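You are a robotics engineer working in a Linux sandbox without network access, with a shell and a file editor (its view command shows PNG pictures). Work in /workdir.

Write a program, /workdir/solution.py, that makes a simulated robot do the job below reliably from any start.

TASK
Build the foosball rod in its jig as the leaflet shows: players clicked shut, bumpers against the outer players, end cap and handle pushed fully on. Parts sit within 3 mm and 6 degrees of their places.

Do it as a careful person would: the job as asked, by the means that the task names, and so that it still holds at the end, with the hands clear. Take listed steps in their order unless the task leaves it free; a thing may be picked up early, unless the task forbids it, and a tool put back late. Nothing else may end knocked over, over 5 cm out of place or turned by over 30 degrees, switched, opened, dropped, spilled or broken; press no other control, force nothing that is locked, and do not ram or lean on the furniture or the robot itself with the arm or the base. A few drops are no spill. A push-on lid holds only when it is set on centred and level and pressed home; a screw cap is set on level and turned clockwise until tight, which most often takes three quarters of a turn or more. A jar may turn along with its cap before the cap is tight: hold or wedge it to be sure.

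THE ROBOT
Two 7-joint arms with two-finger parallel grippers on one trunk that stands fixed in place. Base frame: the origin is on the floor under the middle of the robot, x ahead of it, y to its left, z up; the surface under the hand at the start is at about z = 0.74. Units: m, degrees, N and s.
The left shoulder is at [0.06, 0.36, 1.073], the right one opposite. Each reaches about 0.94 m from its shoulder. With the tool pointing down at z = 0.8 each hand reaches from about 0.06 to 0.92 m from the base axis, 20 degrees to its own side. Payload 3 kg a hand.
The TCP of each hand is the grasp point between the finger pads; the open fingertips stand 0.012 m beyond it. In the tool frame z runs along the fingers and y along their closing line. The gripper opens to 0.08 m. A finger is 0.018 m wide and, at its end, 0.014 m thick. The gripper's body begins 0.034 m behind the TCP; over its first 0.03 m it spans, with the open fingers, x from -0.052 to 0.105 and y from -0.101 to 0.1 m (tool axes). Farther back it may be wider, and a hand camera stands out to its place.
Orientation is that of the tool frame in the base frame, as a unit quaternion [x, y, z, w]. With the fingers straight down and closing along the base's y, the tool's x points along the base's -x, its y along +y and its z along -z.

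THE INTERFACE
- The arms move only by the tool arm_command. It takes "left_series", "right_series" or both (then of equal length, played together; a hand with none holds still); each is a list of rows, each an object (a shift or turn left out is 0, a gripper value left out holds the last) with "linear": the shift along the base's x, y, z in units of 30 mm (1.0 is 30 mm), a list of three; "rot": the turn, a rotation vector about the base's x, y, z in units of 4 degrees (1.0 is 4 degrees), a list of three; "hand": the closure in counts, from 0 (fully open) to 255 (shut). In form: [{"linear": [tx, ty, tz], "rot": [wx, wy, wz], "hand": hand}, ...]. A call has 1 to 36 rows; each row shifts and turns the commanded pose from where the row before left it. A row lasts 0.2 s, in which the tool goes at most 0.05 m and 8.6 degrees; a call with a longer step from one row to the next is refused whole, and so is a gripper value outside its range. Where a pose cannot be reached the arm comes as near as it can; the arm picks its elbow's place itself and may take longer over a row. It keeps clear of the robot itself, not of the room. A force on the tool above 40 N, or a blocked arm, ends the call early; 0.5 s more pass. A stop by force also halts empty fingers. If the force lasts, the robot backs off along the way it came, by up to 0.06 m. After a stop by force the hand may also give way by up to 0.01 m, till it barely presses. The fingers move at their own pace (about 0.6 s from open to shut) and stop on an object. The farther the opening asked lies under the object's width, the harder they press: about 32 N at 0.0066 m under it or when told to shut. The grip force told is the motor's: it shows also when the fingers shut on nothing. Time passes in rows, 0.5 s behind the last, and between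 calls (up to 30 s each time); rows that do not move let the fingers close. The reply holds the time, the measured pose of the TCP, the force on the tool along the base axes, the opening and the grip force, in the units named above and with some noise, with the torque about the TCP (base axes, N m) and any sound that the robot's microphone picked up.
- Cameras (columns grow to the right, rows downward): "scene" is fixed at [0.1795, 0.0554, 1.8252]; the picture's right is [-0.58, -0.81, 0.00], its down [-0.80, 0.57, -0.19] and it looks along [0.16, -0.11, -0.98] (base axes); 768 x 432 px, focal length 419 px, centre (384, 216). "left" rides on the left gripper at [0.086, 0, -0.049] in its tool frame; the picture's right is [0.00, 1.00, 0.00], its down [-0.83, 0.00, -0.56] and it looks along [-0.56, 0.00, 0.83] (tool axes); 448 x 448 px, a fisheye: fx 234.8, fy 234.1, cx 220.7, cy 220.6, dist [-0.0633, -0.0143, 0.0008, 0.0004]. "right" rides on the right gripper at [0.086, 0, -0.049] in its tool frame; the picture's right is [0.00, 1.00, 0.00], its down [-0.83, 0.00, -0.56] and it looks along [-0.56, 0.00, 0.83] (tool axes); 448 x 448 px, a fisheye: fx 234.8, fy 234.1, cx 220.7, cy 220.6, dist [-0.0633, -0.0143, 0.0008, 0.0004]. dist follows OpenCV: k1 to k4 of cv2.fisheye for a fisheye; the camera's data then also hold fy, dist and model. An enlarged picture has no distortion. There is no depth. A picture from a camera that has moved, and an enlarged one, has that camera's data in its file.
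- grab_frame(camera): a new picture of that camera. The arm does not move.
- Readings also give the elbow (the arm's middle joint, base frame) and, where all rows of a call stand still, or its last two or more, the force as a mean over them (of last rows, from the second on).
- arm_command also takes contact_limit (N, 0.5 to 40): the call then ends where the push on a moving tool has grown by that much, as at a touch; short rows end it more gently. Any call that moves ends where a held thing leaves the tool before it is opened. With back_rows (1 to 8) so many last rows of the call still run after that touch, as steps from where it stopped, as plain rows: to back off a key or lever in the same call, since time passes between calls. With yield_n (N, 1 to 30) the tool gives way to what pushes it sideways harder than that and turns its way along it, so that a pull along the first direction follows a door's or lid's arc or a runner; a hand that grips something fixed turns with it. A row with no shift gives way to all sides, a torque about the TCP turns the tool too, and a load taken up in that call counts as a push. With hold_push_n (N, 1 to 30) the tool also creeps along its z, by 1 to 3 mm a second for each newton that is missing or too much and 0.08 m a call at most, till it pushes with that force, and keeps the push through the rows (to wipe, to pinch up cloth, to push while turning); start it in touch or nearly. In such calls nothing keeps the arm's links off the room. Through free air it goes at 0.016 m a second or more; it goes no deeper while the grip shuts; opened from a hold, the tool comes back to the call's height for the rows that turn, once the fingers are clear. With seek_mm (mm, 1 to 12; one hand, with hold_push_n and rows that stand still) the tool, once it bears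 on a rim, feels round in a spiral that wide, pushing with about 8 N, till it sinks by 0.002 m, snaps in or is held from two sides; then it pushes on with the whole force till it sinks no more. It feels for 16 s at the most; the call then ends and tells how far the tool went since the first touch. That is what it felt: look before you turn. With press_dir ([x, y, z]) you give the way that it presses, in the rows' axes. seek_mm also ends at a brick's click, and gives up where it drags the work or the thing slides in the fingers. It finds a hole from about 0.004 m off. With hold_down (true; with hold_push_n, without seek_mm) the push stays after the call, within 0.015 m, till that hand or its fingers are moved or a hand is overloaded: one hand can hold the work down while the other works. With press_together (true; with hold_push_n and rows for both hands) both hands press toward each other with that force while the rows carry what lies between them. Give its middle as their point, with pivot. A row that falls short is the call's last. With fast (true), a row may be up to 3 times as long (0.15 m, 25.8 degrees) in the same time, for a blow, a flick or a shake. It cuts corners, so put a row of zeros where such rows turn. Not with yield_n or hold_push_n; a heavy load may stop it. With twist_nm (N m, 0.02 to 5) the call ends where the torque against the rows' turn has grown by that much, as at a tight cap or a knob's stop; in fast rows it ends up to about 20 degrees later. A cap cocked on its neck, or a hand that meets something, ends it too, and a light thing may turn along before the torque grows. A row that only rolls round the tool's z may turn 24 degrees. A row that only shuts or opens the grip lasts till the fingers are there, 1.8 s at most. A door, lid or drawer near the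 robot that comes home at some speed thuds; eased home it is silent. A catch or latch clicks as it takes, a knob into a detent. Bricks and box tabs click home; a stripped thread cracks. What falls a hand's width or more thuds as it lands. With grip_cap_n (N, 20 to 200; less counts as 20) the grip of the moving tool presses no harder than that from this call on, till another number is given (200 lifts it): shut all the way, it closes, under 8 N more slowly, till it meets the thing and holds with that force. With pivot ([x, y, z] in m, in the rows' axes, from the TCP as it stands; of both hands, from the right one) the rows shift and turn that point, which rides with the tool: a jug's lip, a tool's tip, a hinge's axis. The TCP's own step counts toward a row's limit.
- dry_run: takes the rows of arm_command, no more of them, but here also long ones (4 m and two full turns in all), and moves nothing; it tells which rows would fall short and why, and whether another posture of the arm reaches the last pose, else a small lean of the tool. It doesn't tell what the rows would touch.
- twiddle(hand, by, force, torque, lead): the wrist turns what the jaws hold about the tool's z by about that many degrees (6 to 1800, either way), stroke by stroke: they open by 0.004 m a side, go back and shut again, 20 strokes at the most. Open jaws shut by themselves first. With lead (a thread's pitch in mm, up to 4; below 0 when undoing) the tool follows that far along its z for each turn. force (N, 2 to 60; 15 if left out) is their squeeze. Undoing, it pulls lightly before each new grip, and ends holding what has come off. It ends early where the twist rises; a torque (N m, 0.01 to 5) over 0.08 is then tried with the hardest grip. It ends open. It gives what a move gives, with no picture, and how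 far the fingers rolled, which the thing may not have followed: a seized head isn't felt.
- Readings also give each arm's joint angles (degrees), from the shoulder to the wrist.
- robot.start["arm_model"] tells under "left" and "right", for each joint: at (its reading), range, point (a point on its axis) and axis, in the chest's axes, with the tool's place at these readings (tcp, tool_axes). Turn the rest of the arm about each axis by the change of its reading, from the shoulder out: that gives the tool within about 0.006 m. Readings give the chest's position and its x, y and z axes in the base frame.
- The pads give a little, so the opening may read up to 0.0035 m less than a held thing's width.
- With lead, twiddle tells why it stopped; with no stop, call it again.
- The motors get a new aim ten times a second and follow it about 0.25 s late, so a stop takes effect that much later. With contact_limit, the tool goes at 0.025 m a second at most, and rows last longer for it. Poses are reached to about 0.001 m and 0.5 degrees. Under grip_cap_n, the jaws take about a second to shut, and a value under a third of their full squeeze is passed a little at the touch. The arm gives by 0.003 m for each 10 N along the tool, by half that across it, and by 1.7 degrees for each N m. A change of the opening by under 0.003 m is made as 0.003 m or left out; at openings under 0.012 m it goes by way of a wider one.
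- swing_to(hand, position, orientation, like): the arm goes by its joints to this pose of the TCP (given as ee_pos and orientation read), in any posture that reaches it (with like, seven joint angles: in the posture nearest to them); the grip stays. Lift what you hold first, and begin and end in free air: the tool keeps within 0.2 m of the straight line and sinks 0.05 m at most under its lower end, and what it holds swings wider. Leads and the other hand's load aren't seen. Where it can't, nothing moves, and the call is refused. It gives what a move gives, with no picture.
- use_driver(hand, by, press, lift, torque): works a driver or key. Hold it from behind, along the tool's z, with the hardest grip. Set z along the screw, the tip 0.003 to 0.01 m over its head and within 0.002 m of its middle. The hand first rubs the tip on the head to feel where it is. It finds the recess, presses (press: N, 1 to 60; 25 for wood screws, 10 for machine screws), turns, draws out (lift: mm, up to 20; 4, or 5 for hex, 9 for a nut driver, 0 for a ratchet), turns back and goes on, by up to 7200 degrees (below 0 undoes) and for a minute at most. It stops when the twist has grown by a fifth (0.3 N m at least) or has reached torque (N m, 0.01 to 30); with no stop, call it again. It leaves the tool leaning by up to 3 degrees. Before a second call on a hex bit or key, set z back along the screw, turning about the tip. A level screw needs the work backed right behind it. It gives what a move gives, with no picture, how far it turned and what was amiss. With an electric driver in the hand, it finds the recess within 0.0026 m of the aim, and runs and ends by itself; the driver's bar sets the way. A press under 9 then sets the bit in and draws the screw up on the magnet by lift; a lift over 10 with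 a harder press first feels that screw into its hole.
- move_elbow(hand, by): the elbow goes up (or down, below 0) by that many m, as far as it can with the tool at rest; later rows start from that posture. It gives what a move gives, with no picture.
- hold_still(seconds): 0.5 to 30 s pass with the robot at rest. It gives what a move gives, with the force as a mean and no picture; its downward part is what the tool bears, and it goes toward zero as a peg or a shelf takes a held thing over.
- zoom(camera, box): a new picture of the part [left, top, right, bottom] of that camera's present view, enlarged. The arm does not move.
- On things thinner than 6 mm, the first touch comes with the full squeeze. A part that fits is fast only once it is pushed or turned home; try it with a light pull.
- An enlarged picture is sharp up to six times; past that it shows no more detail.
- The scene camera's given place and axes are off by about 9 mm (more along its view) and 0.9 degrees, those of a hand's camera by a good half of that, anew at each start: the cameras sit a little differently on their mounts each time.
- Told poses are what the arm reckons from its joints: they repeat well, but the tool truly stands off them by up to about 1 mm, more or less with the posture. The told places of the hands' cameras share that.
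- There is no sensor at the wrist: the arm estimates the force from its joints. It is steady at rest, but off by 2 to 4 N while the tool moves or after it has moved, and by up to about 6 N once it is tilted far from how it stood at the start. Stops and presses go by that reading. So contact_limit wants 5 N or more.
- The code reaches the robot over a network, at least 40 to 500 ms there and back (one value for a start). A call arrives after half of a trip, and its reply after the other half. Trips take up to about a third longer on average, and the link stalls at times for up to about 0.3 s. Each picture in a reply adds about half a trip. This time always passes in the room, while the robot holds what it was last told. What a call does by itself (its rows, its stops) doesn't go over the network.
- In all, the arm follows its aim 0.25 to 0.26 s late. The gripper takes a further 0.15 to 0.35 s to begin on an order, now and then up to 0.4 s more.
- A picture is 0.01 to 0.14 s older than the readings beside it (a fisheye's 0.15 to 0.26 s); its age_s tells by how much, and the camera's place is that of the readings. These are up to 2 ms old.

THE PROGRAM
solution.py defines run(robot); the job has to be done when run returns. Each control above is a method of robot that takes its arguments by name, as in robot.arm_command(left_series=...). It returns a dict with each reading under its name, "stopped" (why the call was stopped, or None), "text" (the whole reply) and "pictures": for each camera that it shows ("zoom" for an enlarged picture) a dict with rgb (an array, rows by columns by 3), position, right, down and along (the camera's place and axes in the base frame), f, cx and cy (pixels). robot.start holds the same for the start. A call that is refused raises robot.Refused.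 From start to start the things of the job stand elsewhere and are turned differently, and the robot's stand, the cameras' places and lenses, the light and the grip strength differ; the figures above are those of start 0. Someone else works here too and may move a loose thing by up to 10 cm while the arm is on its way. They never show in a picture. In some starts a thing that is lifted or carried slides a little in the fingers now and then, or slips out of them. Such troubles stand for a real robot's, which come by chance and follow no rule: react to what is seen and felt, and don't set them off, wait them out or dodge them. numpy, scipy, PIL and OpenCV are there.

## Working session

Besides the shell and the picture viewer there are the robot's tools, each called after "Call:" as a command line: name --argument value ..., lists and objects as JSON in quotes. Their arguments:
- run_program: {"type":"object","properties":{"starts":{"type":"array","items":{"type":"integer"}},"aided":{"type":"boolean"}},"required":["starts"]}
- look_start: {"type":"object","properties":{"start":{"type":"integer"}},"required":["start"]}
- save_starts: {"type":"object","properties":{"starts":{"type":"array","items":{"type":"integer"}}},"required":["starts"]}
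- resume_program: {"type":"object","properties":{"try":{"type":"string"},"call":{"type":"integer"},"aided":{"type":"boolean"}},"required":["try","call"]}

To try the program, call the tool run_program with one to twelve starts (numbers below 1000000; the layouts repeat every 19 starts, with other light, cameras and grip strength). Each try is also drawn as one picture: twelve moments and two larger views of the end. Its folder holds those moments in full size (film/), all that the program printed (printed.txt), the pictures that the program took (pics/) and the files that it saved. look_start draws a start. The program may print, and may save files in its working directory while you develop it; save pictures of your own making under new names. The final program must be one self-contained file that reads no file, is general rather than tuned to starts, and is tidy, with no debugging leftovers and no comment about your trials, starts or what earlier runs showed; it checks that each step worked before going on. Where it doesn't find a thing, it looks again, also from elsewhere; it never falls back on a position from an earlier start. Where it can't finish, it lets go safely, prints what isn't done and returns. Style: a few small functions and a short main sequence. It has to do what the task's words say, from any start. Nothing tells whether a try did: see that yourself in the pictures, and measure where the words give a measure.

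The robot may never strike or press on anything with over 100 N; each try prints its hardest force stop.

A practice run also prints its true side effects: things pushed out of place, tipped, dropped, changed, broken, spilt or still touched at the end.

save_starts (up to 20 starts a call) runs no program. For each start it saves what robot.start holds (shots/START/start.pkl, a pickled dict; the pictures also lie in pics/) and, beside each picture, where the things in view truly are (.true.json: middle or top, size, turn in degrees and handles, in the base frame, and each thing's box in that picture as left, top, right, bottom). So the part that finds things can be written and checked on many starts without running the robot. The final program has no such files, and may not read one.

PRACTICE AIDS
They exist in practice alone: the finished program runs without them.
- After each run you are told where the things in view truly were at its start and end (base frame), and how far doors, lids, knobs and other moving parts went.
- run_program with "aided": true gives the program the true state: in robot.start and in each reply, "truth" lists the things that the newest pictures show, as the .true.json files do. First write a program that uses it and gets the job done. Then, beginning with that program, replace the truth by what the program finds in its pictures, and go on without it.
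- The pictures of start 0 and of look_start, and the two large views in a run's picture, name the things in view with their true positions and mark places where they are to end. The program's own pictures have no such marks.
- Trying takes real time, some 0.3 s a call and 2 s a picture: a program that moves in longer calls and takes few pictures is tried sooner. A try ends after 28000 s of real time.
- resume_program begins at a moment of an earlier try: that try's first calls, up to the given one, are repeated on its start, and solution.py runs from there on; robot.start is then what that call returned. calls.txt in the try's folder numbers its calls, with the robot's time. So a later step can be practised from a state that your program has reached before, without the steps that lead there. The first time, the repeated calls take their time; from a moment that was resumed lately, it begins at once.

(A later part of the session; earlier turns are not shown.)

```bash
cd /workdir && sed -n 275,326p dev/job.py; cat dev/arm.py
```

```text
    def in_lane(self, thing):
        """Whether a part stands up into the way of the rod, or of what is slid onto it."""
        x, _, z = apply(inv(self.jig), thing.points).T
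        return ((abs(x) < 45 * MM) & (z > 29.5 * MM)).any()

    def places(self, thing):
        """Places all over the table, the nearest to a part first."""
        places = apply(self.jig, np.insert(grid((-0.16, -0.56), (0.2, 0.57), 0.02), 2, 0, axis=1))
        return sorted(places, key=lambda place: np.linalg.norm(place - thing.frame[:3, 3]))

    def is_free(self, room, spot, apron):
        """Whether an area round a spot lies on the table with nothing on it."""
        return room.all.clears(spot, apron) and apply(inv(self.jig) @ spot, apron)[:, 0].min() > -0.195

    def free_spot(self, thing, pick, builders, margin):
        """A frame near a part where the picking arm can lay it down and one of the builders can take it for building."""
        kind = thing.shape.kind
        room = Room(self.bench.others(thing) + ([] if kind is BACK else self.finished_build()), 6)
        apron, yaws = footprint(thing.shape, margin, 1), (-90, -45, 0, 90) if kind in (BACK, FRONT) else (-90,)
        for place, builder, yaw in product(self.places(thing), builders, yaws):
            spot, flat = (lifted(pose(*place, yaw * builder.sign), -shape.low[2]) for shape in (thing.shape, kind))
            if (self.is_free(room, spot, apron) and room.admits(pick.arm, spot, pick.grip) and room.admits(builder, flat, usual_grip(kind))
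                    and min(builder.stretch(spot), pick.arm.stretch(spot)) > CRAMPED + 0.03 and not self.in_lane(Thing(thing.shape, spot))):
                return spot
        return None

    def direct_plans(self, things, goal, builders):
        """Ways to take one of the parts so that it can be built in at the goal."""
        for thing in things:
            arms = sorted(builders, key=lambda arm: arm.stretch(thing.frame) + arm.stretch(goal))
            picks = Room(self.bench.others(thing), 4).picks(thing, arms, True)
            yield from islice((Plan(thing, pick, None) for pick in picks if pick.arm.reaches(goal @ pick.grip.frame)), 2)

    def relay_plans(self, things, builders):
        """Ways to move one of the parts to where a builder can get at it."""
        for (leeway, margin), thing in product(((6, 22), (4, 12), (2, 5)), things):
            arms = sorted(self.arms, key=lambda arm: arm.stretch(thing.frame))
            for pick in islice(Room(self.bench.others(thing), leeway).picks(thing, arms, False), 6):
                if (spot := self.free_spot(thing, pick, builders, margin)) is not None:
                    yield Plan(thing, pick, spot)

    def follow(self, plans, skip):
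        """Carry out one of the plans, the first after some skipped ones. Returns it, or None if there is none."""
        plan = next(islice(cycle(plans), skip, None), None)
        if plan:
            self.take(plan.thing, plan.pick)
            if plan.spot is not None:
                self.lay_down(plan.pick.arm, plan.spot)
                plan.thing.sure = True
        return plan

    def fetch(self, shape, goal, builders):


class Mishap(Exception):
    """Something did not go as planned; the step can be tried again."""


class Unfinished(Exception):
    """A step could not be done."""


def numbers(frame):
    """Place and yaw, pitch and roll of a frame."""
    return np.concatenate([frame[:3, 3], Rotation.from_matrix(frame[:3, :3]).as_euler("ZYX", degrees=True)])


def lifted(frame, by):
    return pose(z=by) @ frame


def at_height(frame, height):
    return lifted(frame, height - frame[2, 3])


def gap(one, other):
    """Distance (mm) and angle (degrees) between two frames."""
    between = inv(one) @ other
    return np.linalg.norm(between[:3, 3]) / MM, np.degrees(Rotation.from_matrix(between[:3, :3]).magnitude())


def gaze(point, distance, yaw=0.0, pitch=0.0):
    """The hand's frame that puts a point on the camera's axis."""
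    return pose(*point, yaw, pitch) @ pose(0.086 - 0.56 * distance, 0, 0.83 * distance - 0.049)


FINGER = Shape("finger", ("pad", slab([(-9, 7.25), (9, 7.25)], -12, 12) + [0, 7.25, 0]),
               ("arm", np.array([(x, y, z) for x in (-9, 9) for y, z in ((6, 12), (15, 12), (27, 26), (27, 40), (12, 40))])))

ELBOW_UP = -22, -5, 0, 140, 0, 45, -22  # joint angles at the parking place
ELBOW_IN = 75, 55, -105, 145, 58, 72, -70  # the same, in the posture in which the arm folds up farthest
CRAMPED = 0.335  # a wrist this near to its shoulder needs the elbow in


class Link:
    """Calls the robot, and keeps its newest readings and the count of the clicks heard."""

    def __init__(self, robot):
        self.robot, self.reading, self.clicks = robot, dict(robot.start), 0

    def call(self, control, **arguments):
        try:
            reply = getattr(self.robot, control)(**arguments)
        except self.robot.Refused as refusal:
            raise Mishap(f"the robot refused {control}: {refusal}") from refusal
        self.reading.update(reply)
        self.clicks += any("heard" in line and "snap" in line for line in reply["text"].splitlines())
        return reply

    def play(self, paths, touch=None):
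        """Lead one or both hands through lists of frames. Tells whether a touch of that force (N) held them back."""
        for first in range(0, max(map(len, paths.values())), 36):
            series = {arm.side + "_series": arm.rows(path[first:first + 36]) for arm, path in paths.items()}
            stopped = self.call("arm_command", **series, **({"contact_limit": touch} if touch else {}))["stopped"]
            miss = max(arm.arrive(path[first:first + 36][-1], stopped, touch) for arm, path in paths.items())
            if any(arm.load and not arm.holds() for arm in paths):
                raise Mishap("the part has left the fingers")
            if touch and ("force" in stopped if stopped else miss > 3):
                return True
            if stopped or miss > 8:
                raise Mishap(stopped or "the arm fell short")
        return False

    def grip(self, arms, width):
        self.call("arm_command", **{arm.side + "_series": [{"hand": 255 * (1 - width / 0.08)}] for arm in arms})


class Arm:
    """An arm. Its frame lies at the TCP, with z up the hand and the camera behind it on the -x side."""

    def __init__(self, link, side):
        self.link, self.side, self.sign = link, side, 1 if side == "left" else -1
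        self.shoulder = np.add(link.reading["chest position"], [0.06, 0.36 * self.sign, 0])
        self.aim, self.posture = self.frame, ELBOW_UP
        self.mount = np.eye(4)  # correction of the camera's place on the hand
        self.jig = None  # the jig's frame as this arm reckons it
        self.load = self.held = None  # the thing in the fingers, and its frame in the hand's

    def read(self, name):
        return np.array(self.link.reading[f"{self.side}_{name}"])

    @property
    def frame(self):
        turn = Rotation.from_quat(self.read("orientation")).as_rotvec()
        return nudge([*self.read("ee_pos"), *turn]) @ pose(pitch=180)

    def holds(self):
        return self.read("gripper_width") > 7 * MM and self.read("grip_force") > 5

    def bearing(self, frame):
        """The direction of a frame from the shoulder, counted outwards."""
        x, y, _ = frame[:3, 3] - self.shoulder
        return np.degrees(np.arctan2(y, x)) * self.sign

    def twist(self, frame):
        """How far the wrist is turned from the middle of its range."""
        return (np.degrees(np.arctan2(frame[1, 0], frame[0, 0])) + (45 - self.bearing(frame)) * self.sign + 180) % 360 - 180

    def stretch(self, frame):
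        """How far out from the shoulder the wrist is."""
        return np.linalg.norm((apply(frame, [0, 0, 0.207]) - self.shoulder)[:2])

    def reaches(self, frame):
        own_side = min(self.sign * (frame - self.jig)[1, 3], self.sign * frame[1, 3]) > -0.35 and self.bearing(frame) > -72
        stretch = self.stretch(frame)
        return own_side and 0.26 < stretch < 0.78 and (-95 if stretch < CRAMPED else -115) < self.twist(frame) * self.sign < 155

    def take_posture(self, posture):
        """Swing an empty arm into a posture, if the robot finds a way. The hand ends where it is."""
        with suppress(Mishap):
            if abs(self.read("joint angles") - posture)[[0, 2, 4]].max() > 40:
                self.link.call("swing_to", hand=self.side, position=self.read("ee_pos").tolist(),
                               orientation=self.read("orientation").tolist(), like=list(posture))
            self.aim, self.posture = self.frame, posture

    def steps(self, start, end, step):
        """Frames along the way between two frames, turning the way that the wrist can."""
        first, last = numbers(start), numbers(end)
        turn = self.twist(end) - self.twist(start)
        last[3] = first[3] + turn + (last[3] - first[3] - turn + 180) % 360 - 180
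        count = int(max(np.linalg.norm((last - first)[:3]) / step, np.linalg.norm((last - first)[3:]) / 8)) + 1
        return [pose(*(first + (last - first) * k / count)) for k in range(1, count + 1)]

    def rows(self, frames):
        return [{"linear": ((b[:3, 3] - a[:3, 3]) / 0.03).tolist(),
                 "rot": (Rotation.from_matrix(b[:3, :3] @ a[:3, :3].T).as_rotvec(degrees=True) / 4).tolist()}
                for a, b in zip([self.aim, *frames], frames)]

    def arrive(self, target, stopped, pressing):
        """Reckon where the arm now aims, and tell its miss. It lands with a little scatter, so small misses count in part."""
        miss = inv(target) @ self.frame
        share = 1 if stopped else 0 if pressing else 0.4 if gap(target, self.frame)[0] < 1.2 else 1
        self.aim = target @ nudge(share * np.append(miss[:3, 3], Rotation.from_matrix(miss[:3, :3]).as_rotvec()))
        return max(gap(target, self.frame))

    def move(self, *targets, step=0.04, touch=None):
        path = [f for start, end in zip([self.aim, *targets], targets) for f in self.steps(start, end, step)]
        return self.link.play({self: path}, touch)

    def feel(self, target, force):
        """Move slowly until the hand touches something with that force. Tells whether it did."""
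        return self.move(target, step=2 * MM, touch=force)

    def settle(self, target):
        """Go to a frame and correct what the arm falls short of it."""
        for _ in range(4):
            self.move(target, step=0.01)
            if max(gap(self.frame, target)) < 0.6:
                break

    def grip(self, width):
        self.link.grip([self], width)

    def grasp(self, target, width):
        """Come down to a frame and shut the fingers on something of that width (mm)."""
        self.settle(target @ pose(z=18 * MM))
        if self.move(target, step=4 * MM, touch=8):
            raise Mishap("the fingers met something on their way down")
        self.grip(0)
        if abs(self.read("gripper_width") / MM - width + 1) > 3.5:
            raise Mishap("the fingers did not shut on the part")

    def look(self):
        view = View(self.link.call("grab_frame", camera=self.side)["pictures"][self.side], self.mount)
        for turn in (0, 180):
            view.hide(FINGER, self.frame @ pose(yaw=turn) @ pose(y=self.read("gripper_width") / 2), 3)
        return view
```

Call:
run_program --starts '[61]' --aided true

```text
start 61: the program ran to its end; ended at 1118 s after 809 calls; force stops 0; side effects: none; picture: runs/056_start61/film.png
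truly, at the start (base frame, m): player back middle [0.37, -0.124, 0.748], turned 33.0 degrees; player back middle [0.429, 0.223, 0.748], turned -74.0 degrees; player back middle [0.359, 0.062, 0.748], turned 152.0 degrees; steel rod middle [0.622, 0.019, 0.768], turned 2.0 degrees; rubber bumper middle [0.534, 0.211, 0.757], turned 83.0 degrees; rubber bumper middle [0.554, -0.298, 0.757], turned 3.0 degrees; end cap middle [0.544, 0.298, 0.756], turned -97.0 degrees; striped player front middle [0.408, -0.325, 0.745], turned 128.0 degrees; striped player front middle [0.395, -0.551, 0.745], turned 48.0 degrees; striped player front middle [0.496, -0.394, 0.745], turned -175.0 degrees; rod handle middle [0.56, -0.4, 0.76], turned 95.0 degrees; long parts rest middle [0.559, -0.368, 0.744], turned -87.0 degrees; short parts rest middle [0.539, 0.256, 0.744], turned -97.0 degrees; rod rest middle [0.623, 0.019, 0.754], turned -88.0 degrees; leaflet middle [0.827, -0.129, 0.873], turned -76.0 degrees
truly, at the end (base frame, m): player back middle [0.498, -0.18, 0.778], turned -90.0 degrees; player back middle [0.498, 0.079, 0.778], turned -90.0 degrees; player back middle [0.498, -0.05, 0.778], turned -90.0 degrees; steel rod middle [0.51, -0.049, 0.781], turned 0.0 degrees; rubber bumper middle [0.51, 0.105, 0.78], turned 0.0 degrees; rubber bumper middle [0.51, -0.206, 0.78], turned 0.0 degrees; end cap middle [0.51, 0.287, 0.78], turned 0.0 degrees; striped player front middle [0.498, 0.079, 0.787], turned -90.0 degrees; striped player front middle [0.498, -0.179, 0.787], turned -91.0 degrees; striped player front middle [0.498, -0.05, 0.787], turned -90.0 degrees; rod handle middle [0.509, -0.386, 0.781], turned 180.0 degrees; long parts rest middle [0.557,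 -0.368, 0.744], turned -87.0 degrees; short parts rest middle [0.539, 0.256, 0.744], turned -97.0 degrees
[54] player back: the part has left the fingers
[531] end cap and handle: the end cap does not go onto the rod
[652] end cap and handle: the end cap does not go onto the rod
[808] The foosball rod is built.
```

```bash
cd /workdir && cat dev/thr.py; python dev/thr.py 056 | head -60; cat lg.sh; cat dev/hook.py
```

```text
"""threading details: thr.py RUN"""
import sys,re,glob
num=lambda s:[float(x) for x in re.findall(r'-?\d+\.?\d*',s)]
for p in sys.argv[1:]:
  for f in sorted(glob.glob(f'/workdir/runs/{p}*/log.txt')):
    fits=[];rod=None
    for l in open(f):
        if 'fit look_at_load' in l and 'player' not in l:
            fits=(fits if len(fits)<3 else [])+[(num(l.split(' d ')[1])[:6],num(l.split('share')[1])[0],num(l.split('err')[1])[:3] if 'err' in l else [0,0,0],l.split('look_at_load ')[1].split(' d')[0])]
        if 'fit thread rod' in l: rod=(num(l.split(' d ')[1])[:6],num(l.split('share')[1])[0],num(l.split('err')[1])[:4] if 'err' in l else None)
        if 'feel 10' in l and rod:
            b=max(fits,key=lambda q:q[1]+0.05*(q is fits[0]))
            print(f.split('/')[3][4:],l.split()[0][1:],b[3][-6:],l.split('left')[0].split()[-1],'part d',b[0],b[1],'err',b[2],'rod d',[rod[0][k] for k in (0,1,3)],rod[1],'err',rod[2],'left',num(l.split('left')[1])[:3]); rod=None
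start61 382 bumper l part d [-0.2, 0.1, 0.1, 0.0, 0.0, -0.0] 0.85 err [0.4, 2.1, 1.6] rod d [0.2, -0.7, -0.2] 0.44 err [-0.1, -0.1, 0.0, -0.2] left [0.4, 0.2, 0.4]
start61 418 bumper r part d [-0.4, 0.4, -0.0, 0.1, -0.1, -0.0] 0.89 err [-0.7, -2.3, 0.9] rod d [-0.6, -0.7, -0.5] 0.8 err [-0.5, -0.8, -0.0, 0.7] left [0.4, 0.6, 0.4]
start61 471 nd cap l part d [0.1, -0.1, 0.1, -0.0, -0.0, 0.0] 0.55 err [0.8, -0.7, 0.8] rod d [-0.1, -0.6, -1.0] 0.49 err [-0.5, -0.0, 0.0, -1.1] left [-10.2, 0.3, 0.1]
start61 584 nd cap l part d [-0.3, 0.1, -0.3, 0.1, 0.1, -0.0] 0.79 err [0.9, 2.7, 0.1] rod d [-0.4, -1.4, -0.1] 0.59 err [0.3, 0.2, 0.0, -0.1] left [-14.6, 0.4, -0.4]
start61 702 nd cap l part d [0.5, 0.2, -0.4, -0.0, 0.5, -0.0] 0.71 err [0.2, 0.1, 0.1] rod d [-0.1, -1.8, -0.5] 0.49 err [-0.4, -0.2, 0.0, -0.6] left [-12.2, 0.2, -0.1]
start61 761 handle r part d [0.4, 0.0, -0.4, -0.0, -1.0, -0.0] 0.33 err [-0.7, -2.1, 1.2] rod d [-0.1, -1.7, -0.3] 0.8 err [1.0, -0.8, 1.0, -0.1] left [0.6, 0.2, 0.8]
#!/bin/bash
# lg.sh RUN [from] [to] : log lines by call number
awk -v a=${2:-0} -v b=${3:-99999} '{c=substr($1,2)+0} c>=a && c<=b' /workdir/runs/$1/log.txt | sed 's/  */ /g; s/\[ /[/g; s/player //g' | cut -c1-${W:-150}


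# ---------------- development hooks ----------------
import pickle, time, traceback
np.set_printoptions(suppress=True, linewidth=200)
TRUE = {BACK: "player back", FRONT: "striped player front", BUMPER: "rubber bumper", CAP: "end cap", HANDLE: "rod handle", ROD: "steel rod"}
STATE = {}
def six(T): return np.round(numbers(T) * [1000, 1000, 1000, 1, 1, 1], 1)
def say(*a):
    link = STATE["crew"].link
    with open("log.txt", "a") as f: _print("[%d %.0fs]" % (STATE["calls"], link.reading["time"]), *a, file=f)
import builtins
_print = builtins.print
def print(*a):
    _print("[%d]" % STATE["calls"], str(a[0])[-300:] if "Traceback" in str(a[0]) else str(a[0])[:110]); say("PRINT", *a)
def vs_truth(shape, frame):
    c = apply(frame, [-0.012 if shape in (BACK, FRONT) else 0, 0, {BACK: 0.008, FRONT: 0.0055}.get(shape, 0)])
    T = [t for t in STATE["crew"].link.reading.get("truth") or [] if t["name"] == TRUE.get(shape)]
    if not T: return ""
    t = min(T, key=lambda t: np.linalg.norm(c - t["centre"]))
    return "err %s yaw %.1f tilt %s" % (np.round((c - t["centre"]) * 1000, 1), (numbers(frame)[3] - t["yaw"] + 45) % 90 - 45, t.get("tilt"))
_call = Link.call
def call(self, control, **a):
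    try: r = _call(self, control, **a)
    except Mishap as m: say("  REFUSED", m); raise
    STATE["calls"] += 1
    extra = [l for l in r["text"].split("\n") if l.strip() and not l.startswith(("left", "right", "chest", "time", "truth", "stopped in", "stops so far"))]
    for l in r["text"].split("\n"):
        if "out of reach" in l: side = l.split()[0]; say("  REACH", l[:6], l[l.find("("):][:110], np.round(r[side + "_ee_pos"], 2), np.round(r[side + "_joint angles"]))
    if control == "swing_to": say("swing", a["hand"], np.round(r[a["hand"] + "_joint angles"]))
    if control == "arm_command" and (extra or (r["stopped"] and "as much as was asked" not in r["stopped"])): say("  note", extra, r["stopped"])
    return r
Link.call = call
_refine = refine
def refine(shape, frame, views, slack, *a, **k):
    out = _refine(shape, frame, views, slack, *a, **k)
    who = sys._getframe(1).f_code.co_name
    if who == "<listcomp>": who = sys._getframe(2).f_code.co_name
    if who not in ("fit", "attitude", "<dictcomp>", "find_fixtures"): say("  fit", who, shape.name, "d", six(inv(frame) @ out[0]), "share %.2f" % out[1], vs_truth(shape, out[0]))
    return out
import sys
_play = Link.play
def play(self, paths, touch=None):
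    out = _play(self, paths, touch)
    if touch: say("  feel", touch, out, *["%s left %s F %s" % (arm.side[0], six(inv(p[-1]) @ arm.frame)[:3], arm.read("contact_force")) for arm, p in paths.items()])
    return out
Link.play = play
def traced(owner, name, describe):
    f = getattr(owner, name)
    def g(*a, **k):
        say(name, describe(*a, **k)); return f(*a, **k)
    setattr(owner, name, g)
traced(Crew, "take", lambda c, t, p: f"{t.shape.name} {six(inv(c.jig) @ t.frame)} {p.arm.side} grip {six(p.grip.frame)[[0, 3]]} open {p.grip.opening} slide {np.round(p.slide * 1000)}")
traced(Crew, "lay_down", lambda c, a, s: f"{a.load.shape.name} {six(inv(c.jig) @ s) if s is not None else None}")
traced(Crew, "drag", lambda c, t: t.shape.name)
traced(Crew, "hand_over", lambda c, a: a.side)
traced(Crew, "tip_out", lambda c, a, l: a.side)
_examine = Bench.examine
def examine(self, t, views):
    say("examine", t.shape.name, six(inv(self.jig) @ t.frame), len(views), "views"); LOOKS[-1]["examine"] = (len(views), self.loose.index(t)); _examine(self, t, views)
    say("  ->", t.shape.name, "stray" * t.stray, "LOST" * (t not in self.loose), six(inv(self.jig) @ t.frame @ t.shape.tilt), vs_truth(t.shape.kind, t.frame @ t.shape.tilt))
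Bench.examine = examine
traced(Crew, "recover", lambda c: "")
_observe = Bench.observe
def observe(self, views, **a):
    before = list(self.loose); _observe(self, views, **a)
    for t in before:
        if t not in self.loose: say("  gone", t.shape.name, six(inv(self.jig) @ t.frame))
    for t in self.loose:
        if t not in before: say("  new", t.shape.name, six(inv(self.jig) @ t.frame), vs_truth(t.shape, t.frame))
Bench.observe = observe
_attempt = Crew.attempt
def attempt(self, what, step, *a):
    say("STEP", what)
    return _attempt(self, what, step, *a)
Crew.attempt = attempt
_init = Crew.__init__
def init(self, robot):
    _init(self, robot); STATE.update(crew=self, calls=0)
Crew.__init__ = init
LOOKS = []
_look = Arm.look
def look(self):
    v = _look(self); c = STATE["crew"]; b = c.bench
    pack = lambda L: [(t.shape.name, t.frame) for t in L if t]
    LOOKS.append(dict(call=STATE["calls"], side=self.side, mount=self.mount, hand=self.frame, width=float(self.read("gripper_width")), jig=self.jig,
                      who=sys._getframe(1).f_code.co_name, load=self.load and (self.load.shape.name, self.held), truth=self.link.reading.get("truth"),
                      bench=b and dict(jig=b.jig, fixed=pack(b.fixed), loose=pack(b.loose), built=pack(b.built), rod=pack([b.rod]))))
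    return v
Arm.look = look
_run = run
def tally():
    c = STATE["crew"]
    if "truth" not in c.link.robot.start: return
    T = c.link.call("grab_frame", camera="scene")["truth"]
    J = np.round(c.jig[:3, 3], 2)
    rows = sorted((round((t["centre"][1] - J[1]) * 1000), t["name"].split()[-1], round((t["centre"][0] - J[0]) * 1000), round((t["centre"][2] - 0.74) * 1000))
                  for t in T if t["name"] in TRUE.values())
    want = {"back": ((-130, 0, 130), -12, 38), "front": ((-130, 0, 130), -12, 47), "rod": ((0,), 0, 41), "bumper": ((-156, 156), 0, 40.5), "cap": ((336,), 0, 40.5), "handle": ((-337,), 0, 41)}
    errs = [np.linalg.norm([min(abs(y - w) for w in want[n][0]), x - want[n][1], z - want[n][2]]) for y, n, x, z in rows]
    say("RESULT", len(rows), "worst %.1f" % max(errs), "clicks", c.link.clicks, rows)
_still = still_on
def still_on(crew, arm, thing):
    out = _still(crew, arm, thing); say("still_on", thing.shape.name, out, six(inv(arm.jig) @ thing.frame)[:3]); return out
_press = press_home
def press_home(crew, shapes, *a):
    say("press_home", shapes[0].name); _press(crew, shapes, *a)
def run(robot):
    try: _run(robot); tally()
    except Exception: print(traceback.format_exc())
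    say("END"); pickle.dump(LOOKS, open("looks.pkl", "wb"))
```

```bash
cd /workdir && W=190 ./lg.sh 056_start61 440 730 | head -190
```

```text
[440 653s] feel 16 True l left [-2.9 0.4 0. ] F [1.1 11.7 2.7] r left [-4.2 -0.4 -0.3] F [0. -11.9 1.1]
[442 655s] STEP end cap and handle
[442 655s] take end cap [-21.5 403.3 10.5 -90.9 0. 0. ] left grip [0. 0.] open 37 slide [0. 0. 0.]
[448 665s] fit take end cap d [1.3 0.3 0. 0.9 0. 0. ] share 0.87 err [0.2 -1.3 -0.5] yaw 0.3 tilt 90
[451 668s] feel 8 False l left [-0.4 0.3 -0.2] F [-0.2 1.2 2.3]
[459 679s] fit hold_rod rod d [-0.9 -1.6 0. -0.2 0. 0. ] share 0.63 err [-0.8 -1.7 -0. ] yaw -0.0 tilt 90
[461 682s] feel 8 False r left [0.1 -0. 0.5] F [0.6 0.5 1.3]
[463 683s] fit look_at_load end cap d [-1.6 0.2 0.1 0. -0.7 -0. ] share 0.82 err [1. -0. 0.3] yaw 3.9 tilt 89
[463 683s] fit look_at_load end cap d [3.4 0.2 0.8 0. 0.9 -0. ] share 0.82 err [1. 1.1 1. ] yaw 3.9 tilt 89
[463 683s] fit look_at_load end cap d [-6.4 0.3 -0.6 0.1 -2. -0. ] share 0.81 err [1. -1.2 -0.4] yaw 3.9 tilt 89
[463 683s] fit thread rod d [-0.1 -0.6 0. -1. 0. 0. ] share 0.49 err [-0.5 -0. 0. ] yaw -1.1 tilt 90
[468 688s] fit look_at_load end cap d [0.1 -0.1 0.1 -0. -0. 0. ] share 0.55 err [0.8 -0.7 0.8] yaw 6.0 tilt 89
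[468 688s] fit look_at_load end cap d [3.9 -0.1 1.8 -0. 0.4 0. ] share 0.48 err [0.8 1.6 2.5] yaw 6.1 tilt 89
[468 688s] fit look_at_load end cap d [-4. -0. -1.3 -0. -0.7 0. ] share 0.55 err [0.8 -2.5 -0.6] yaw 6.1 tilt 89
[471 692s] feel 10 True l left [-10.2 0.3 0.1] F [2.6 5.3 -0.5]
[473 694s] fit look_at_load end cap d [-0.1 0.2 -0.1 -0. 0. 0. ] share 0.59 err [1. -0.3 -0. ] yaw 7.0 tilt 89
[473 694s] fit look_at_load end cap d [3.9 0.2 1.3 -0. 0.8 0. ] share 0.54 err [1. 1.7 1.4] yaw 7.0 tilt 89
[473 694s] fit look_at_load end cap d [-4.5 0.3 -1.2 0. -0.9 -0. ] share 0.58 err [1. -1.8 -1.2] yaw 7.0 tilt 89
[475 697s] feel 10 True l left [-10.5 0.4 -0.3] F [-0.3 3.3 1.4]
[480 701s] fit look_at_load end cap d [0.2 -0.1 0. -0. 0. 0. ] share 0.59 err [0.9 -0.6 0.6] yaw 6.0 tilt 89
[480 701s] fit look_at_load end cap d [4. -0.1 1.7 0. 0.6 -0. ] share 0.52 err [1. 1.5 2.2] yaw 6.0 tilt 89
[480 701s] fit look_at_load end cap d [-4.3 -0.1 -1. 0. -1. 0. ] share 0.60 err [0.9 -2.1 -0.5] yaw 6.0 tilt 89
[482 704s] feel 10 True l left [-10.3 -0.1 -1.3] F [1.5 4.8 2.1]
[487 708s] fit look_at_load end cap d [0.1 0.1 -0.1 -0. 0.1 0. ] share 0.57 err [0.5 0.2 -0.3] yaw 6.0 tilt 89
[487 708s] fit look_at_load end cap d [3.7 0.1 1.8 -0. 0.4 -0. ] share 0.49 err [0.6 2.5 1.6] yaw 6.1 tilt 89
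[487 708s] fit look_at_load end cap d [-4.3 0.1 -1.2 -0. -0.8 0. ] share 0.57 err [0.5 -1.5 -1.5] yaw 6.1 tilt 89
[489 711s] feel 10 True l left [-10.1 0.2 -0.2] F [0. 3.8 0.5]
[491 712s] fit look_at_load end cap d [-0.3 -0.1 -0. -0. -0.1 -0. ] share 0.57 err [0.9 0.2 -0.2] yaw 5.0 tilt 89
[491 712s] fit look_at_load end cap d [3.8 -0.1 1.4 0. 0.7 -0. ] share 0.53 err [0.9 2.2 1.2] yaw 5.0 tilt 89
[491 712s] fit look_at_load end cap d [-4.4 -0.1 -1.5 0. -0.8 0. ] share 0.56 err [0.8 -1.7 -1.7] yaw 5.0 tilt 89
[493 715s] feel 10 True l left [-10.3 0.2 0.1] F [0.7 4.3 1.7]
[495 717s] fit look_at_load end cap d [0.3 -0. 0.2 -0. -0. 0. ] share 0.62 err [0.9 -0. -0.2] yaw 5.0 tilt 89
[495 717s] fit look_at_load end cap d [4.9 -0. 1.1 -0. 1.3 0. ] share 0.62 err [0.9 1.3 0.7] yaw 5.0 tilt 89
[495 717s] fit look_at_load end cap d [-4.4 -0. -0.8 -0. -1.2 0. ] share 0.63 err [0.9 -1.4 -1.2] yaw 5.0 tilt 89
[497 720s] feel 10 True l left [-10.2 0.2 -0.2] F [1.1 4.4 0.1]
[501 723s] fit look_at_load end cap d [-0.2 -0.1 -0.2 0. 0. -0. ] share 0.56 err [0.3 0.2 -0.3] yaw 6.1 tilt 89
[501 723s] fit look_at_load end cap d [3.3 -0.1 1.7 0. 0.2 -0. ] share 0.50 err [0.3 2.7 1.6] yaw 6.1 tilt 89
[501 723s] fit look_at_load end cap d [-4.4 -0.1 -1.5 0. -0.7 0. ] share 0.58 err [0.3 -1.6 -1.7] yaw 6.1 tilt 89
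[506 729s] feel 10 True l left [-10.4 -0.1 -0.1] F [2.1 4.9 1. ]
[509 731s] fit look_at_load end cap d [0.2 0.1 0.1 0. -0. 0. ] share 0.62 err [1.2 -0.6 0.4] yaw 5.1 tilt 89
[509 731s] fit look_at_load end cap d [4.7 0. 1.2 -0. 1.2 0. ] share 0.61 err [1.2 0.9 1.4] yaw 5.1 tilt 89
[509 731s] fit look_at_load end cap d [-4.4 0.1 -0.9 -0. -1.1 0. ] share 0.63 err [1.2 -2. -0.6] yaw 5.1 tilt 89
[513 736s] feel 10 True l left [-10. 0.5 -0.3] F [0.3 3.7 2.2]
[516 738s] fit look_at_load end cap d [-0.3 0. -0.3 -0. 0. 0. ] share 0.58 err [0.5 0.1 -0.2] yaw 5.0 tilt 89
[516 738s] fit look_at_load end cap d [3.6 0. 1.3 -0. 0.6 -0. ] share 0.52 err [0.5 2.2 1.3] yaw 5.0 tilt 89
[516 738s] fit look_at_load end cap d [-4.6 0.1 -1.5 -0. -0.8 0. ] share 0.60 err [0.5 -1.6 -1.5] yaw 5.0 tilt 89
[520 743s] feel 10 True l left [-10.5 0.4 0. ] F [-0.7 3.8 0.8]
[524 746s] fit look_at_load end cap d [0.4 0.2 0.1 -0. 0.1 0. ] share 0.58 err [0.9 -0.5 -0.2] yaw 4.9 tilt 89
[524 746s] fit look_at_load end cap d [4.1 0.1 1.9 -0. 0.5 0. ] share 0.49 err [0.9 1.8 1.5] yaw 4.9 tilt 89
[524 746s] fit look_at_load end cap d [-4. 0.1 -1. -0. -0.9 0. ] share 0.57 err [0.9 -2.1 -1.4] yaw 4.9 tilt 89
[526 749s] feel 10 True l left [-10.2 0.5 -0.2] F [-0.7 3.5 0.4]
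[528 750s] fit look_at_load end cap d [-0.3 0. -0.2 -0. 0. 0. ] share 0.59 err [0.7 -0.3 -0.4] yaw 4.9 tilt 89
[528 750s] fit look_at_load end cap d [3.9 -0. 1.2 -0. 0.8 -0. ] share 0.55 err [0.7 1.6 1. ] yaw 4.9 tilt 89
[528 750s] fit look_at_load end cap d [-4.6 0. -1.4 -0. -0.9 0. ] share 0.60 err [0.6 -2. -1.6] yaw 4.9 tilt 89
[530 754s] feel 10 True l left [-10.5 0.4 -0.1] F [1.1 2.3 0.4]
[531 755s] PRINT end cap and handle: the end cap does not go onto the rod
[531 755s] recover 
[535 762s] lay_down end cap [-20.8 400.9 10.5 90.1 0. 0. ]
[538 767s] feel 6 False l left [-0.2 -0.2 0. ] F [0.5 1. 1. ]
[546 780s] still_on end cap False [-0.8 335.3 41. ]
[554 794s] examine end cap [-23.3 398.9 10.5 89.4 0. 0. ] 4 views
[554 794s] -> end cap [-22.9 399.9 10.5 88.9 0. 0. ] err [0.1 -1.3 0.5] yaw -1.0 tilt 90
[554 794s] take end cap [-22.9 399.9 10.5 88.9 0. 0. ] left grip [0. 0.] open 37 slide [0. 0. 0.]
[559 800s] fit take end cap d [-0.1 -0.1 0. -1.5 0. 0. ] share 0.42 err [-0.4 -2. 0.5] yaw 0.5 tilt 90
[561 802s] feel 8 False l left [0.5 -0.7 -0.3] F [0.2 0.5 2.1]
[569 817s] fit hold_rod rod d [-0.7 -2.7 0. 0. 0. 0. ] share 0.63 err [0.5 -1.8 -0. ] yaw 0.2 tilt 90
[574 822s] feel 8 False r left [0.1 0.3 0.8] F [-1.1 -1.7 -0.8]
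[576 823s] fit look_at_load end cap d [-1.8 0. 0.6 0. -1.1 -0. ] share 0.86 err [0.9 2.4 0.4] yaw 1.0 tilt 90
[576 823s] fit look_at_load end cap d [3. 0. 1.4 0.1 0.4 -0. ] share 0.86 err [0.9 3.6 1.2] yaw 1.1 tilt 90
[576 823s] fit look_at_load end cap d [-6.4 0.1 -0.3 0. -2.1 -0. ] share 0.83 err [1. 1. -0.5] yaw 1.0 tilt 90
[576 823s] fit thread rod d [-0.4 -1.4 0. -0.1 0. 0. ] share 0.59 err [0.3 0.2 0. ] yaw -0.1 tilt 90
[582 830s] fit look_at_load end cap d [-0.3 0.1 -0.3 0.1 0.1 -0. ] share 0.79 err [0.9 2.7 0.1] yaw -1.2 tilt 90
[582 830s] fit look_at_load end cap d [4.4 0.1 0.5 0.1 1.5 -0. ] share 0.78 err [1. 4. 1.] yaw -1.2 tilt 90
[582 830s] fit look_at_load end cap d [-5.1 0.1 -1.2 0. -1.1 -0. ] share 0.79 err [0.9 1.5 -0.7] yaw -1.3 tilt 90
[584 833s] feel 10 True l left [-14.6 0.4 -0.4] F [-1.2 3.5 0.8]
[588 836s] fit look_at_load end cap d [0.4 -0. 0. 0.1 0.2 -0. ] share 0.80 err [0.2 2.8 0.1] yaw -2.3 tilt 91
[588 836s] fit look_at_load end cap d [5.2 -0. 0.9 0.1 1.6 -0. ] share 0.80 err [0.2 3.9 0.9] yaw -2.3 tilt 91
[588 836s] fit look_at_load end cap d [-4.4 -0. -0.8 0.1 -1.1 -0. ] share 0.80 err [0.2 1.5 -0.8] yaw -2.3 tilt 91
[590 838s] feel 10 True l left [-14. 0.2 0.1] F [1.2 3.6 -0.9]
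[594 841s] fit look_at_load end cap d [-0. 0.2 -0.1 0.1 0. -0. ] share 0.79 err [0.9 3.2 -0.3] yaw -1.4 tilt 90
[594 841s] fit look_at_load end cap d [4.7 0.1 0.8 0.1 1.4 -0. ] share 0.79 err [0.9 4.5 0.6] yaw -1.4 tilt 90
[594 841s] fit look_at_load end cap d [-4.6 0. -1. 0. -1. 0. ] share 0.79 err [0.8 1.8 -1.2] yaw -1.4 tilt 90
[599 847s] feel 10 True l left [-14.1 -0.5 -0.2] F [-0.4 4.3 2.3]
[603 850s] fit look_at_load end cap d [0. -0.2 0.2 0.1 -0.1 -0. ] share 0.78 err [0.9 2.7 -0.2] yaw -1.1 tilt 90
[603 850s] fit look_at_load end cap d [4.9 -0.2 1. 0.1 1.4 -0. ] share 0.80 err [0.9 3.9 0.6] yaw -1.1 tilt 90
[603 850s] fit look_at_load end cap d [-4.7 -0.3 -0.7 0. -1.3 -0. ] share 0.79 err [0.8 1.5 -1.1] yaw -1.1 tilt 90
[608 855s] feel 10 True l left [-14.1 -0.3 -0.6] F [0.6 3.4 1.5]
[610 856s] fit look_at_load end cap d [0.3 -0.1 0.4 0.1 -0.1 -0. ] share 0.80 err [0.2 2.7 0.8] yaw 0.9 tilt 90
[610 856s] fit look_at_load end cap d [5.2 -0. 1.1 0.1 1.4 -0. ] share 0.80 err [0.3 3.8 1.6] yaw 1.0 tilt 90
[610 856s] fit look_at_load end cap d [-4.5 -0.1 -0.5 0. -1.3 -0. ] share 0.81 err [0.2 1.5 -0. ] yaw 0.9 tilt 90
[615 862s] feel 10 True l left [-13.6 0.1 -0.2] F [0.5 3.8 1.8]
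[617 863s] fit look_at_load end cap d [-0.3 0.3 -0.5 0.1 0.2 -0. ] share 0.78 err [0.7 2.5 0.4] yaw -3.3 tilt 91
[617 863s] fit look_at_load end cap d [4.5 0.3 0.4 0.1 1.7 -0. ] share 0.79 err [0.7 3.7 1.3] yaw -3.3 tilt 91
[617 863s] fit look_at_load end cap d [-5.1 0.2 -1.3 0. -1. 0. ] share 0.79 err [0.6 1.3 -0.4] yaw -3.4 tilt 91
[620 867s] feel 10 True l left [-14.1 0.3 -0.2] F [1.1 4.2 0.7]
[622 868s] fit look_at_load end cap d [-0.7 0.1 -0.2 0.1 -0.1 -0. ] share 0.81 err [0.3 2.5 0.4] yaw -1.1 tilt 90
[622 868s] fit look_at_load end cap d [4.1 0.1 0.6 0.1 1.3 -0. ] share 0.80 err [0.3 3.8 1.2] yaw -1.1 tilt 90
[622 868s] fit look_at_load end cap d [-5.5 0. -1. -0. -1.3 0. ] share 0.81 err [0.2 1.4 -0.4] yaw -1.2 tilt 90
[625 872s] feel 10 True l left [-14.7 -0.1 -0.4] F [1.2 4.7 2.7]
[628 874s] fit look_at_load end cap d [0.5 -0.1 0.5 0.1 -0.1 -0. ] share 0.81 err [0.4 2.7 0.2] yaw -0.3 tilt 90
[628 874s] fit look_at_load end cap d [5.2 -0. 1.3 0.1 1.3 -0. ] share 0.81 err [0.5 3.9 1.1] yaw -0.2 tilt 90
[628 874s] fit look_at_load end cap d [-4.5 -0.2 -0.2 -0. -1.4 -0. ] share 0.81 err [0.3 1.6 -0.4] yaw -0.4 tilt 90
[630 876s] feel 10 True l left [-14.2 0.1 -0.3] F [1.4 2.5 2.2]
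[635 880s] fit look_at_load end cap d [0. -0.2 -0.2 0.1 0.2 -0. ] share 0.78 err [0.2 3.2 0.2] yaw -1.0 tilt 90
[635 880s] fit look_at_load end cap d [4.7 -0.1 0.7 0.1 1.5 -0. ] share 0.79 err [0.3 4.6 1.1] yaw -1.0 tilt 90
[635 880s] fit look_at_load end cap d [-4.9 -0.2 -0.9 0. -1.2 -0. ] share 0.80 err [0.2 2.2 -0.5] yaw -1.0 tilt 90
[638 884s] feel 10 True l left [-14. -0.1 -0.4] F [1.8 2.3 0.5]
[643 888s] fit look_at_load end cap d [-0.1 0.1 0.2 0.1 -0.1 -0. ] share 0.76 err [0.4 2.7 0.2] yaw -0.2 tilt 90
[643 888s] fit look_at_load end cap d [4.6 0.2 1.1 0. 1.2 -0. ] share 0.75 err [0.4 4. 1.1] yaw -0.2 tilt 90
[643 888s] fit look_at_load end cap d [-4.8 0.1 -0.7 -0. -1.3 0. ] share 0.75 err [0.3 1.4 -0.7] yaw -0.3 tilt 90
[645 891s] feel 10 True l left [-14.4 0.8 -0.3] F [1.3 3.1 0.5]
[649 894s] fit look_at_load end cap d [-0.2 0.1 -0.1 0.1 -0. -0. ] share 0.77 err [0.3 3.5 -0.2] yaw -2.2 tilt 91
[649 894s] fit look_at_load end cap d [4.5 0.1 0.8 0.1 1.4 -0. ] share 0.77 err [0.4 4.7 0.7] yaw -2.2 tilt 91
[649 894s] fit look_at_load end cap d [-5. -0. -0.9 -0. -1.2 0. ] share 0.78 err [0.3 2.3 -1. ] yaw -2.2 tilt 91
[651 897s] feel 10 True l left [-14.6 -0.3 -0.3] F [0.2 3.4 1.7]
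[652 898s] PRINT end cap and handle: the end cap does not go onto the rod
[652 898s] recover 
[656 905s] lay_down end cap [-23.3 399.2 10.5 -89.7 0. 0. ]
[659 914s] feel 6 False l left [-0.6 -0.4 -0.2] F [-1. -1.3 5.9]
[667 926s] still_on end cap False [-0.8 335.3 41. ]
[675 940s] examine end cap [-24.2 403.1 10.5 -89.8 0. 0. ] 4 views
[675 940s] -> end cap [-23.3 400.6 10.5 -90.8 0. 0. ] err [-0.3 -0.5 -0.5] yaw -0.6 tilt 90
[675 940s] take end cap [-23.3 400.6 10.5 -90.8 0. 0. ] left grip [0. 0.] open 30 slide [0. 0. 0.]
[680 950s] fit take end cap d [0. -0. 0. 0.6 0. 0. ] share 0.85 err [0. 0.5 -0.5] yaw 0.7 tilt 90
[682 952s] feel 8 False l left [0.2 0.1 0.2] F [0.3 0.8 1.7]
[690 963s] fit hold_rod rod d [-0.5 -2.7 0. -0.1 0. 0. ] share 0.65 err [-0.4 -0.8 -0. ] yaw 0.1 tilt 90
[692 966s] feel 8 False r left [-0.5 0.2 0.1] F [-0.3 0. -0.6]
[694 967s] fit look_at_load end cap d [-0.4 0.1 0.3 -0. -0.4 -0. ] share 0.83 err [0.2 0.8 1. ] yaw 2.3 tilt 90
[694 967s] fit look_at_load end cap d [4.3 0.1 1. -0.1 1.2 0. ] share 0.85 err [0.2 2.1 1.7] yaw 2.3 tilt 90
[694 967s] fit look_at_load end cap d [-4.9 0.1 -0.6 0.1 -1.5 -0. ] share 0.84 err [0.2 -0.7 0.1] yaw 2.4 tilt 90
[694 967s] fit thread rod d [-0.1 -1.8 0. -0.5 0. 0. ] share 0.49 err [-0.4 -0.2 0. ] yaw -0.6 tilt 90
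[700 973s] fit look_at_load end cap d [0.5 0.2 -0.4 -0. 0.5 -0. ] share 0.71 err [0.2 0.1 0.1] yaw 4.1 tilt 89
[700 973s] fit look_at_load end cap d [5.1 0.3 0.5 0.1 2. -0. ] share 0.72 err [0.3 1.4 1. ] yaw 4.2 tilt 89
[700 973s] fit look_at_load end cap d [-4.4 0.2 -1.2 -0.1 -1. 0. ] share 0.73 err [0.2 -1.1 -0.7] yaw 4.0 tilt 89
[702 976s] feel 10 True l left [-12.2 0.2 -0.1] F [-1.6 2.2 1.2]
[704 977s] fit look_at_load end cap d [0.2 0.2 0.1 -0. -0. 0. ] share 0.79 err [0.5 0.3 1.1] yaw -0.5 tilt 90
[704 977s] fit look_at_load end cap d [4.8 0.2 1. 0. 1.5 -0. ] share 0.76 err [0.6 1.7 2. ] yaw -0.4 tilt 90
[704 977s] fit look_at_load end cap d [-4.7 0.1 -0.6 -0. -1.5 0. ] share 0.79 err [0.5 -0.9 0.4] yaw -0.5 tilt 90
[707 981s] feel 10 True l left [-11.9 0.2 -0.2] F [0.6 3.1 0.4]
[709 982s] fit look_at_load end cap d [0.1 -0.2 -0.2 -0. 0.2 0. ] share 0.81 err [1.3 0.7 0.6] yaw -1.5 tilt 90
[709 982s] fit look_at_load end cap d [4.8 -0.2 0.7 -0. 1.8 0. ] share 0.83 err [1.3 2. 1.4] yaw -1.5 tilt 90
[709 982s] fit look_at_load end cap d [-4.8 -0.2 -0.9 -0.1 -1.3 0. ] share 0.82 err [1.3 -0.4 -0.2] yaw -1.5 tilt 90
[711 985s] feel 10 True l left [-12. -0.3 -0.2] F [0.2 4.4 2.6]
[713 987s] fit look_at_load end cap d [-0.2 0.1 0.1 -0. -0.1 0. ] share 0.78 err [0.9 0.6 1. ] yaw -1.6 tilt 90
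[713 987s] fit look_at_load end cap d [4.6 0.1 0.9 0. 1.5 -0. ] share 0.80 err [0.9 1.8 1.8] yaw -1.5 tilt 90
[713 987s] fit look_at_load end cap d [-5. 0.1 -0.6 -0. -1.6 0. ] share 0.79 err [0.9 -0.6 0.3] yaw -1.6 tilt 90
[717 992s] feel 10 True l left [-12.2 0.5 -0.2] F [-0.2 3.9 1.2]
[719 993s] fit look_at_load end cap d [0.3 -0.2 -0.2 -0. 0.3 0. ] share 0.79 err [1.1 0.5 0.3] yaw -0.7 tilt 90
[719 993s] fit look_at_load end cap d [4.9 -0.1 0.6 0. 1.8 -0. ] share 0.79 err [1.1 1.8 1.2] yaw -0.6 tilt 90
[719 993s] fit look_at_load end cap d [-4.6 -0.2 -0.9 -0. -1.3 -0. ] share 0.80 err [1. -0.6 -0.4] yaw -0.6 tilt 90
[724 998s] feel 10 True l left [-11.9 0.3 -0.6] F [0.2 2.3 0.9]
[727 1000s] fit look_at_load end cap d [-0.3 0.2 -0.1 -0. -0.1 0. ] share 0.80 err [0.4 0.8 0.5] yaw -0.5 tilt 90
[727 1000s] fit look_at_load end cap d [4.4 0.2 0.7 -0. 1.6 -0. ] share 0.82 err [0.4 2. 1.3] yaw -0.5 tilt 90
[727 1000s] fit look_at_load end cap d [-5.2 0.2 -0.8 -0. -1.5 0. ] share 0.81 err [0.4 -0.3 -0.2] yaw -0.5 tilt 90
[729 1004s] feel 10 False l left [0.1 -0. -0.6] F [0.6 2.8 0.8]
[730 1005s] feel 10 False l left [-0.8 0.1 -0.2] F [-0.2 4.7 -0.5]
```

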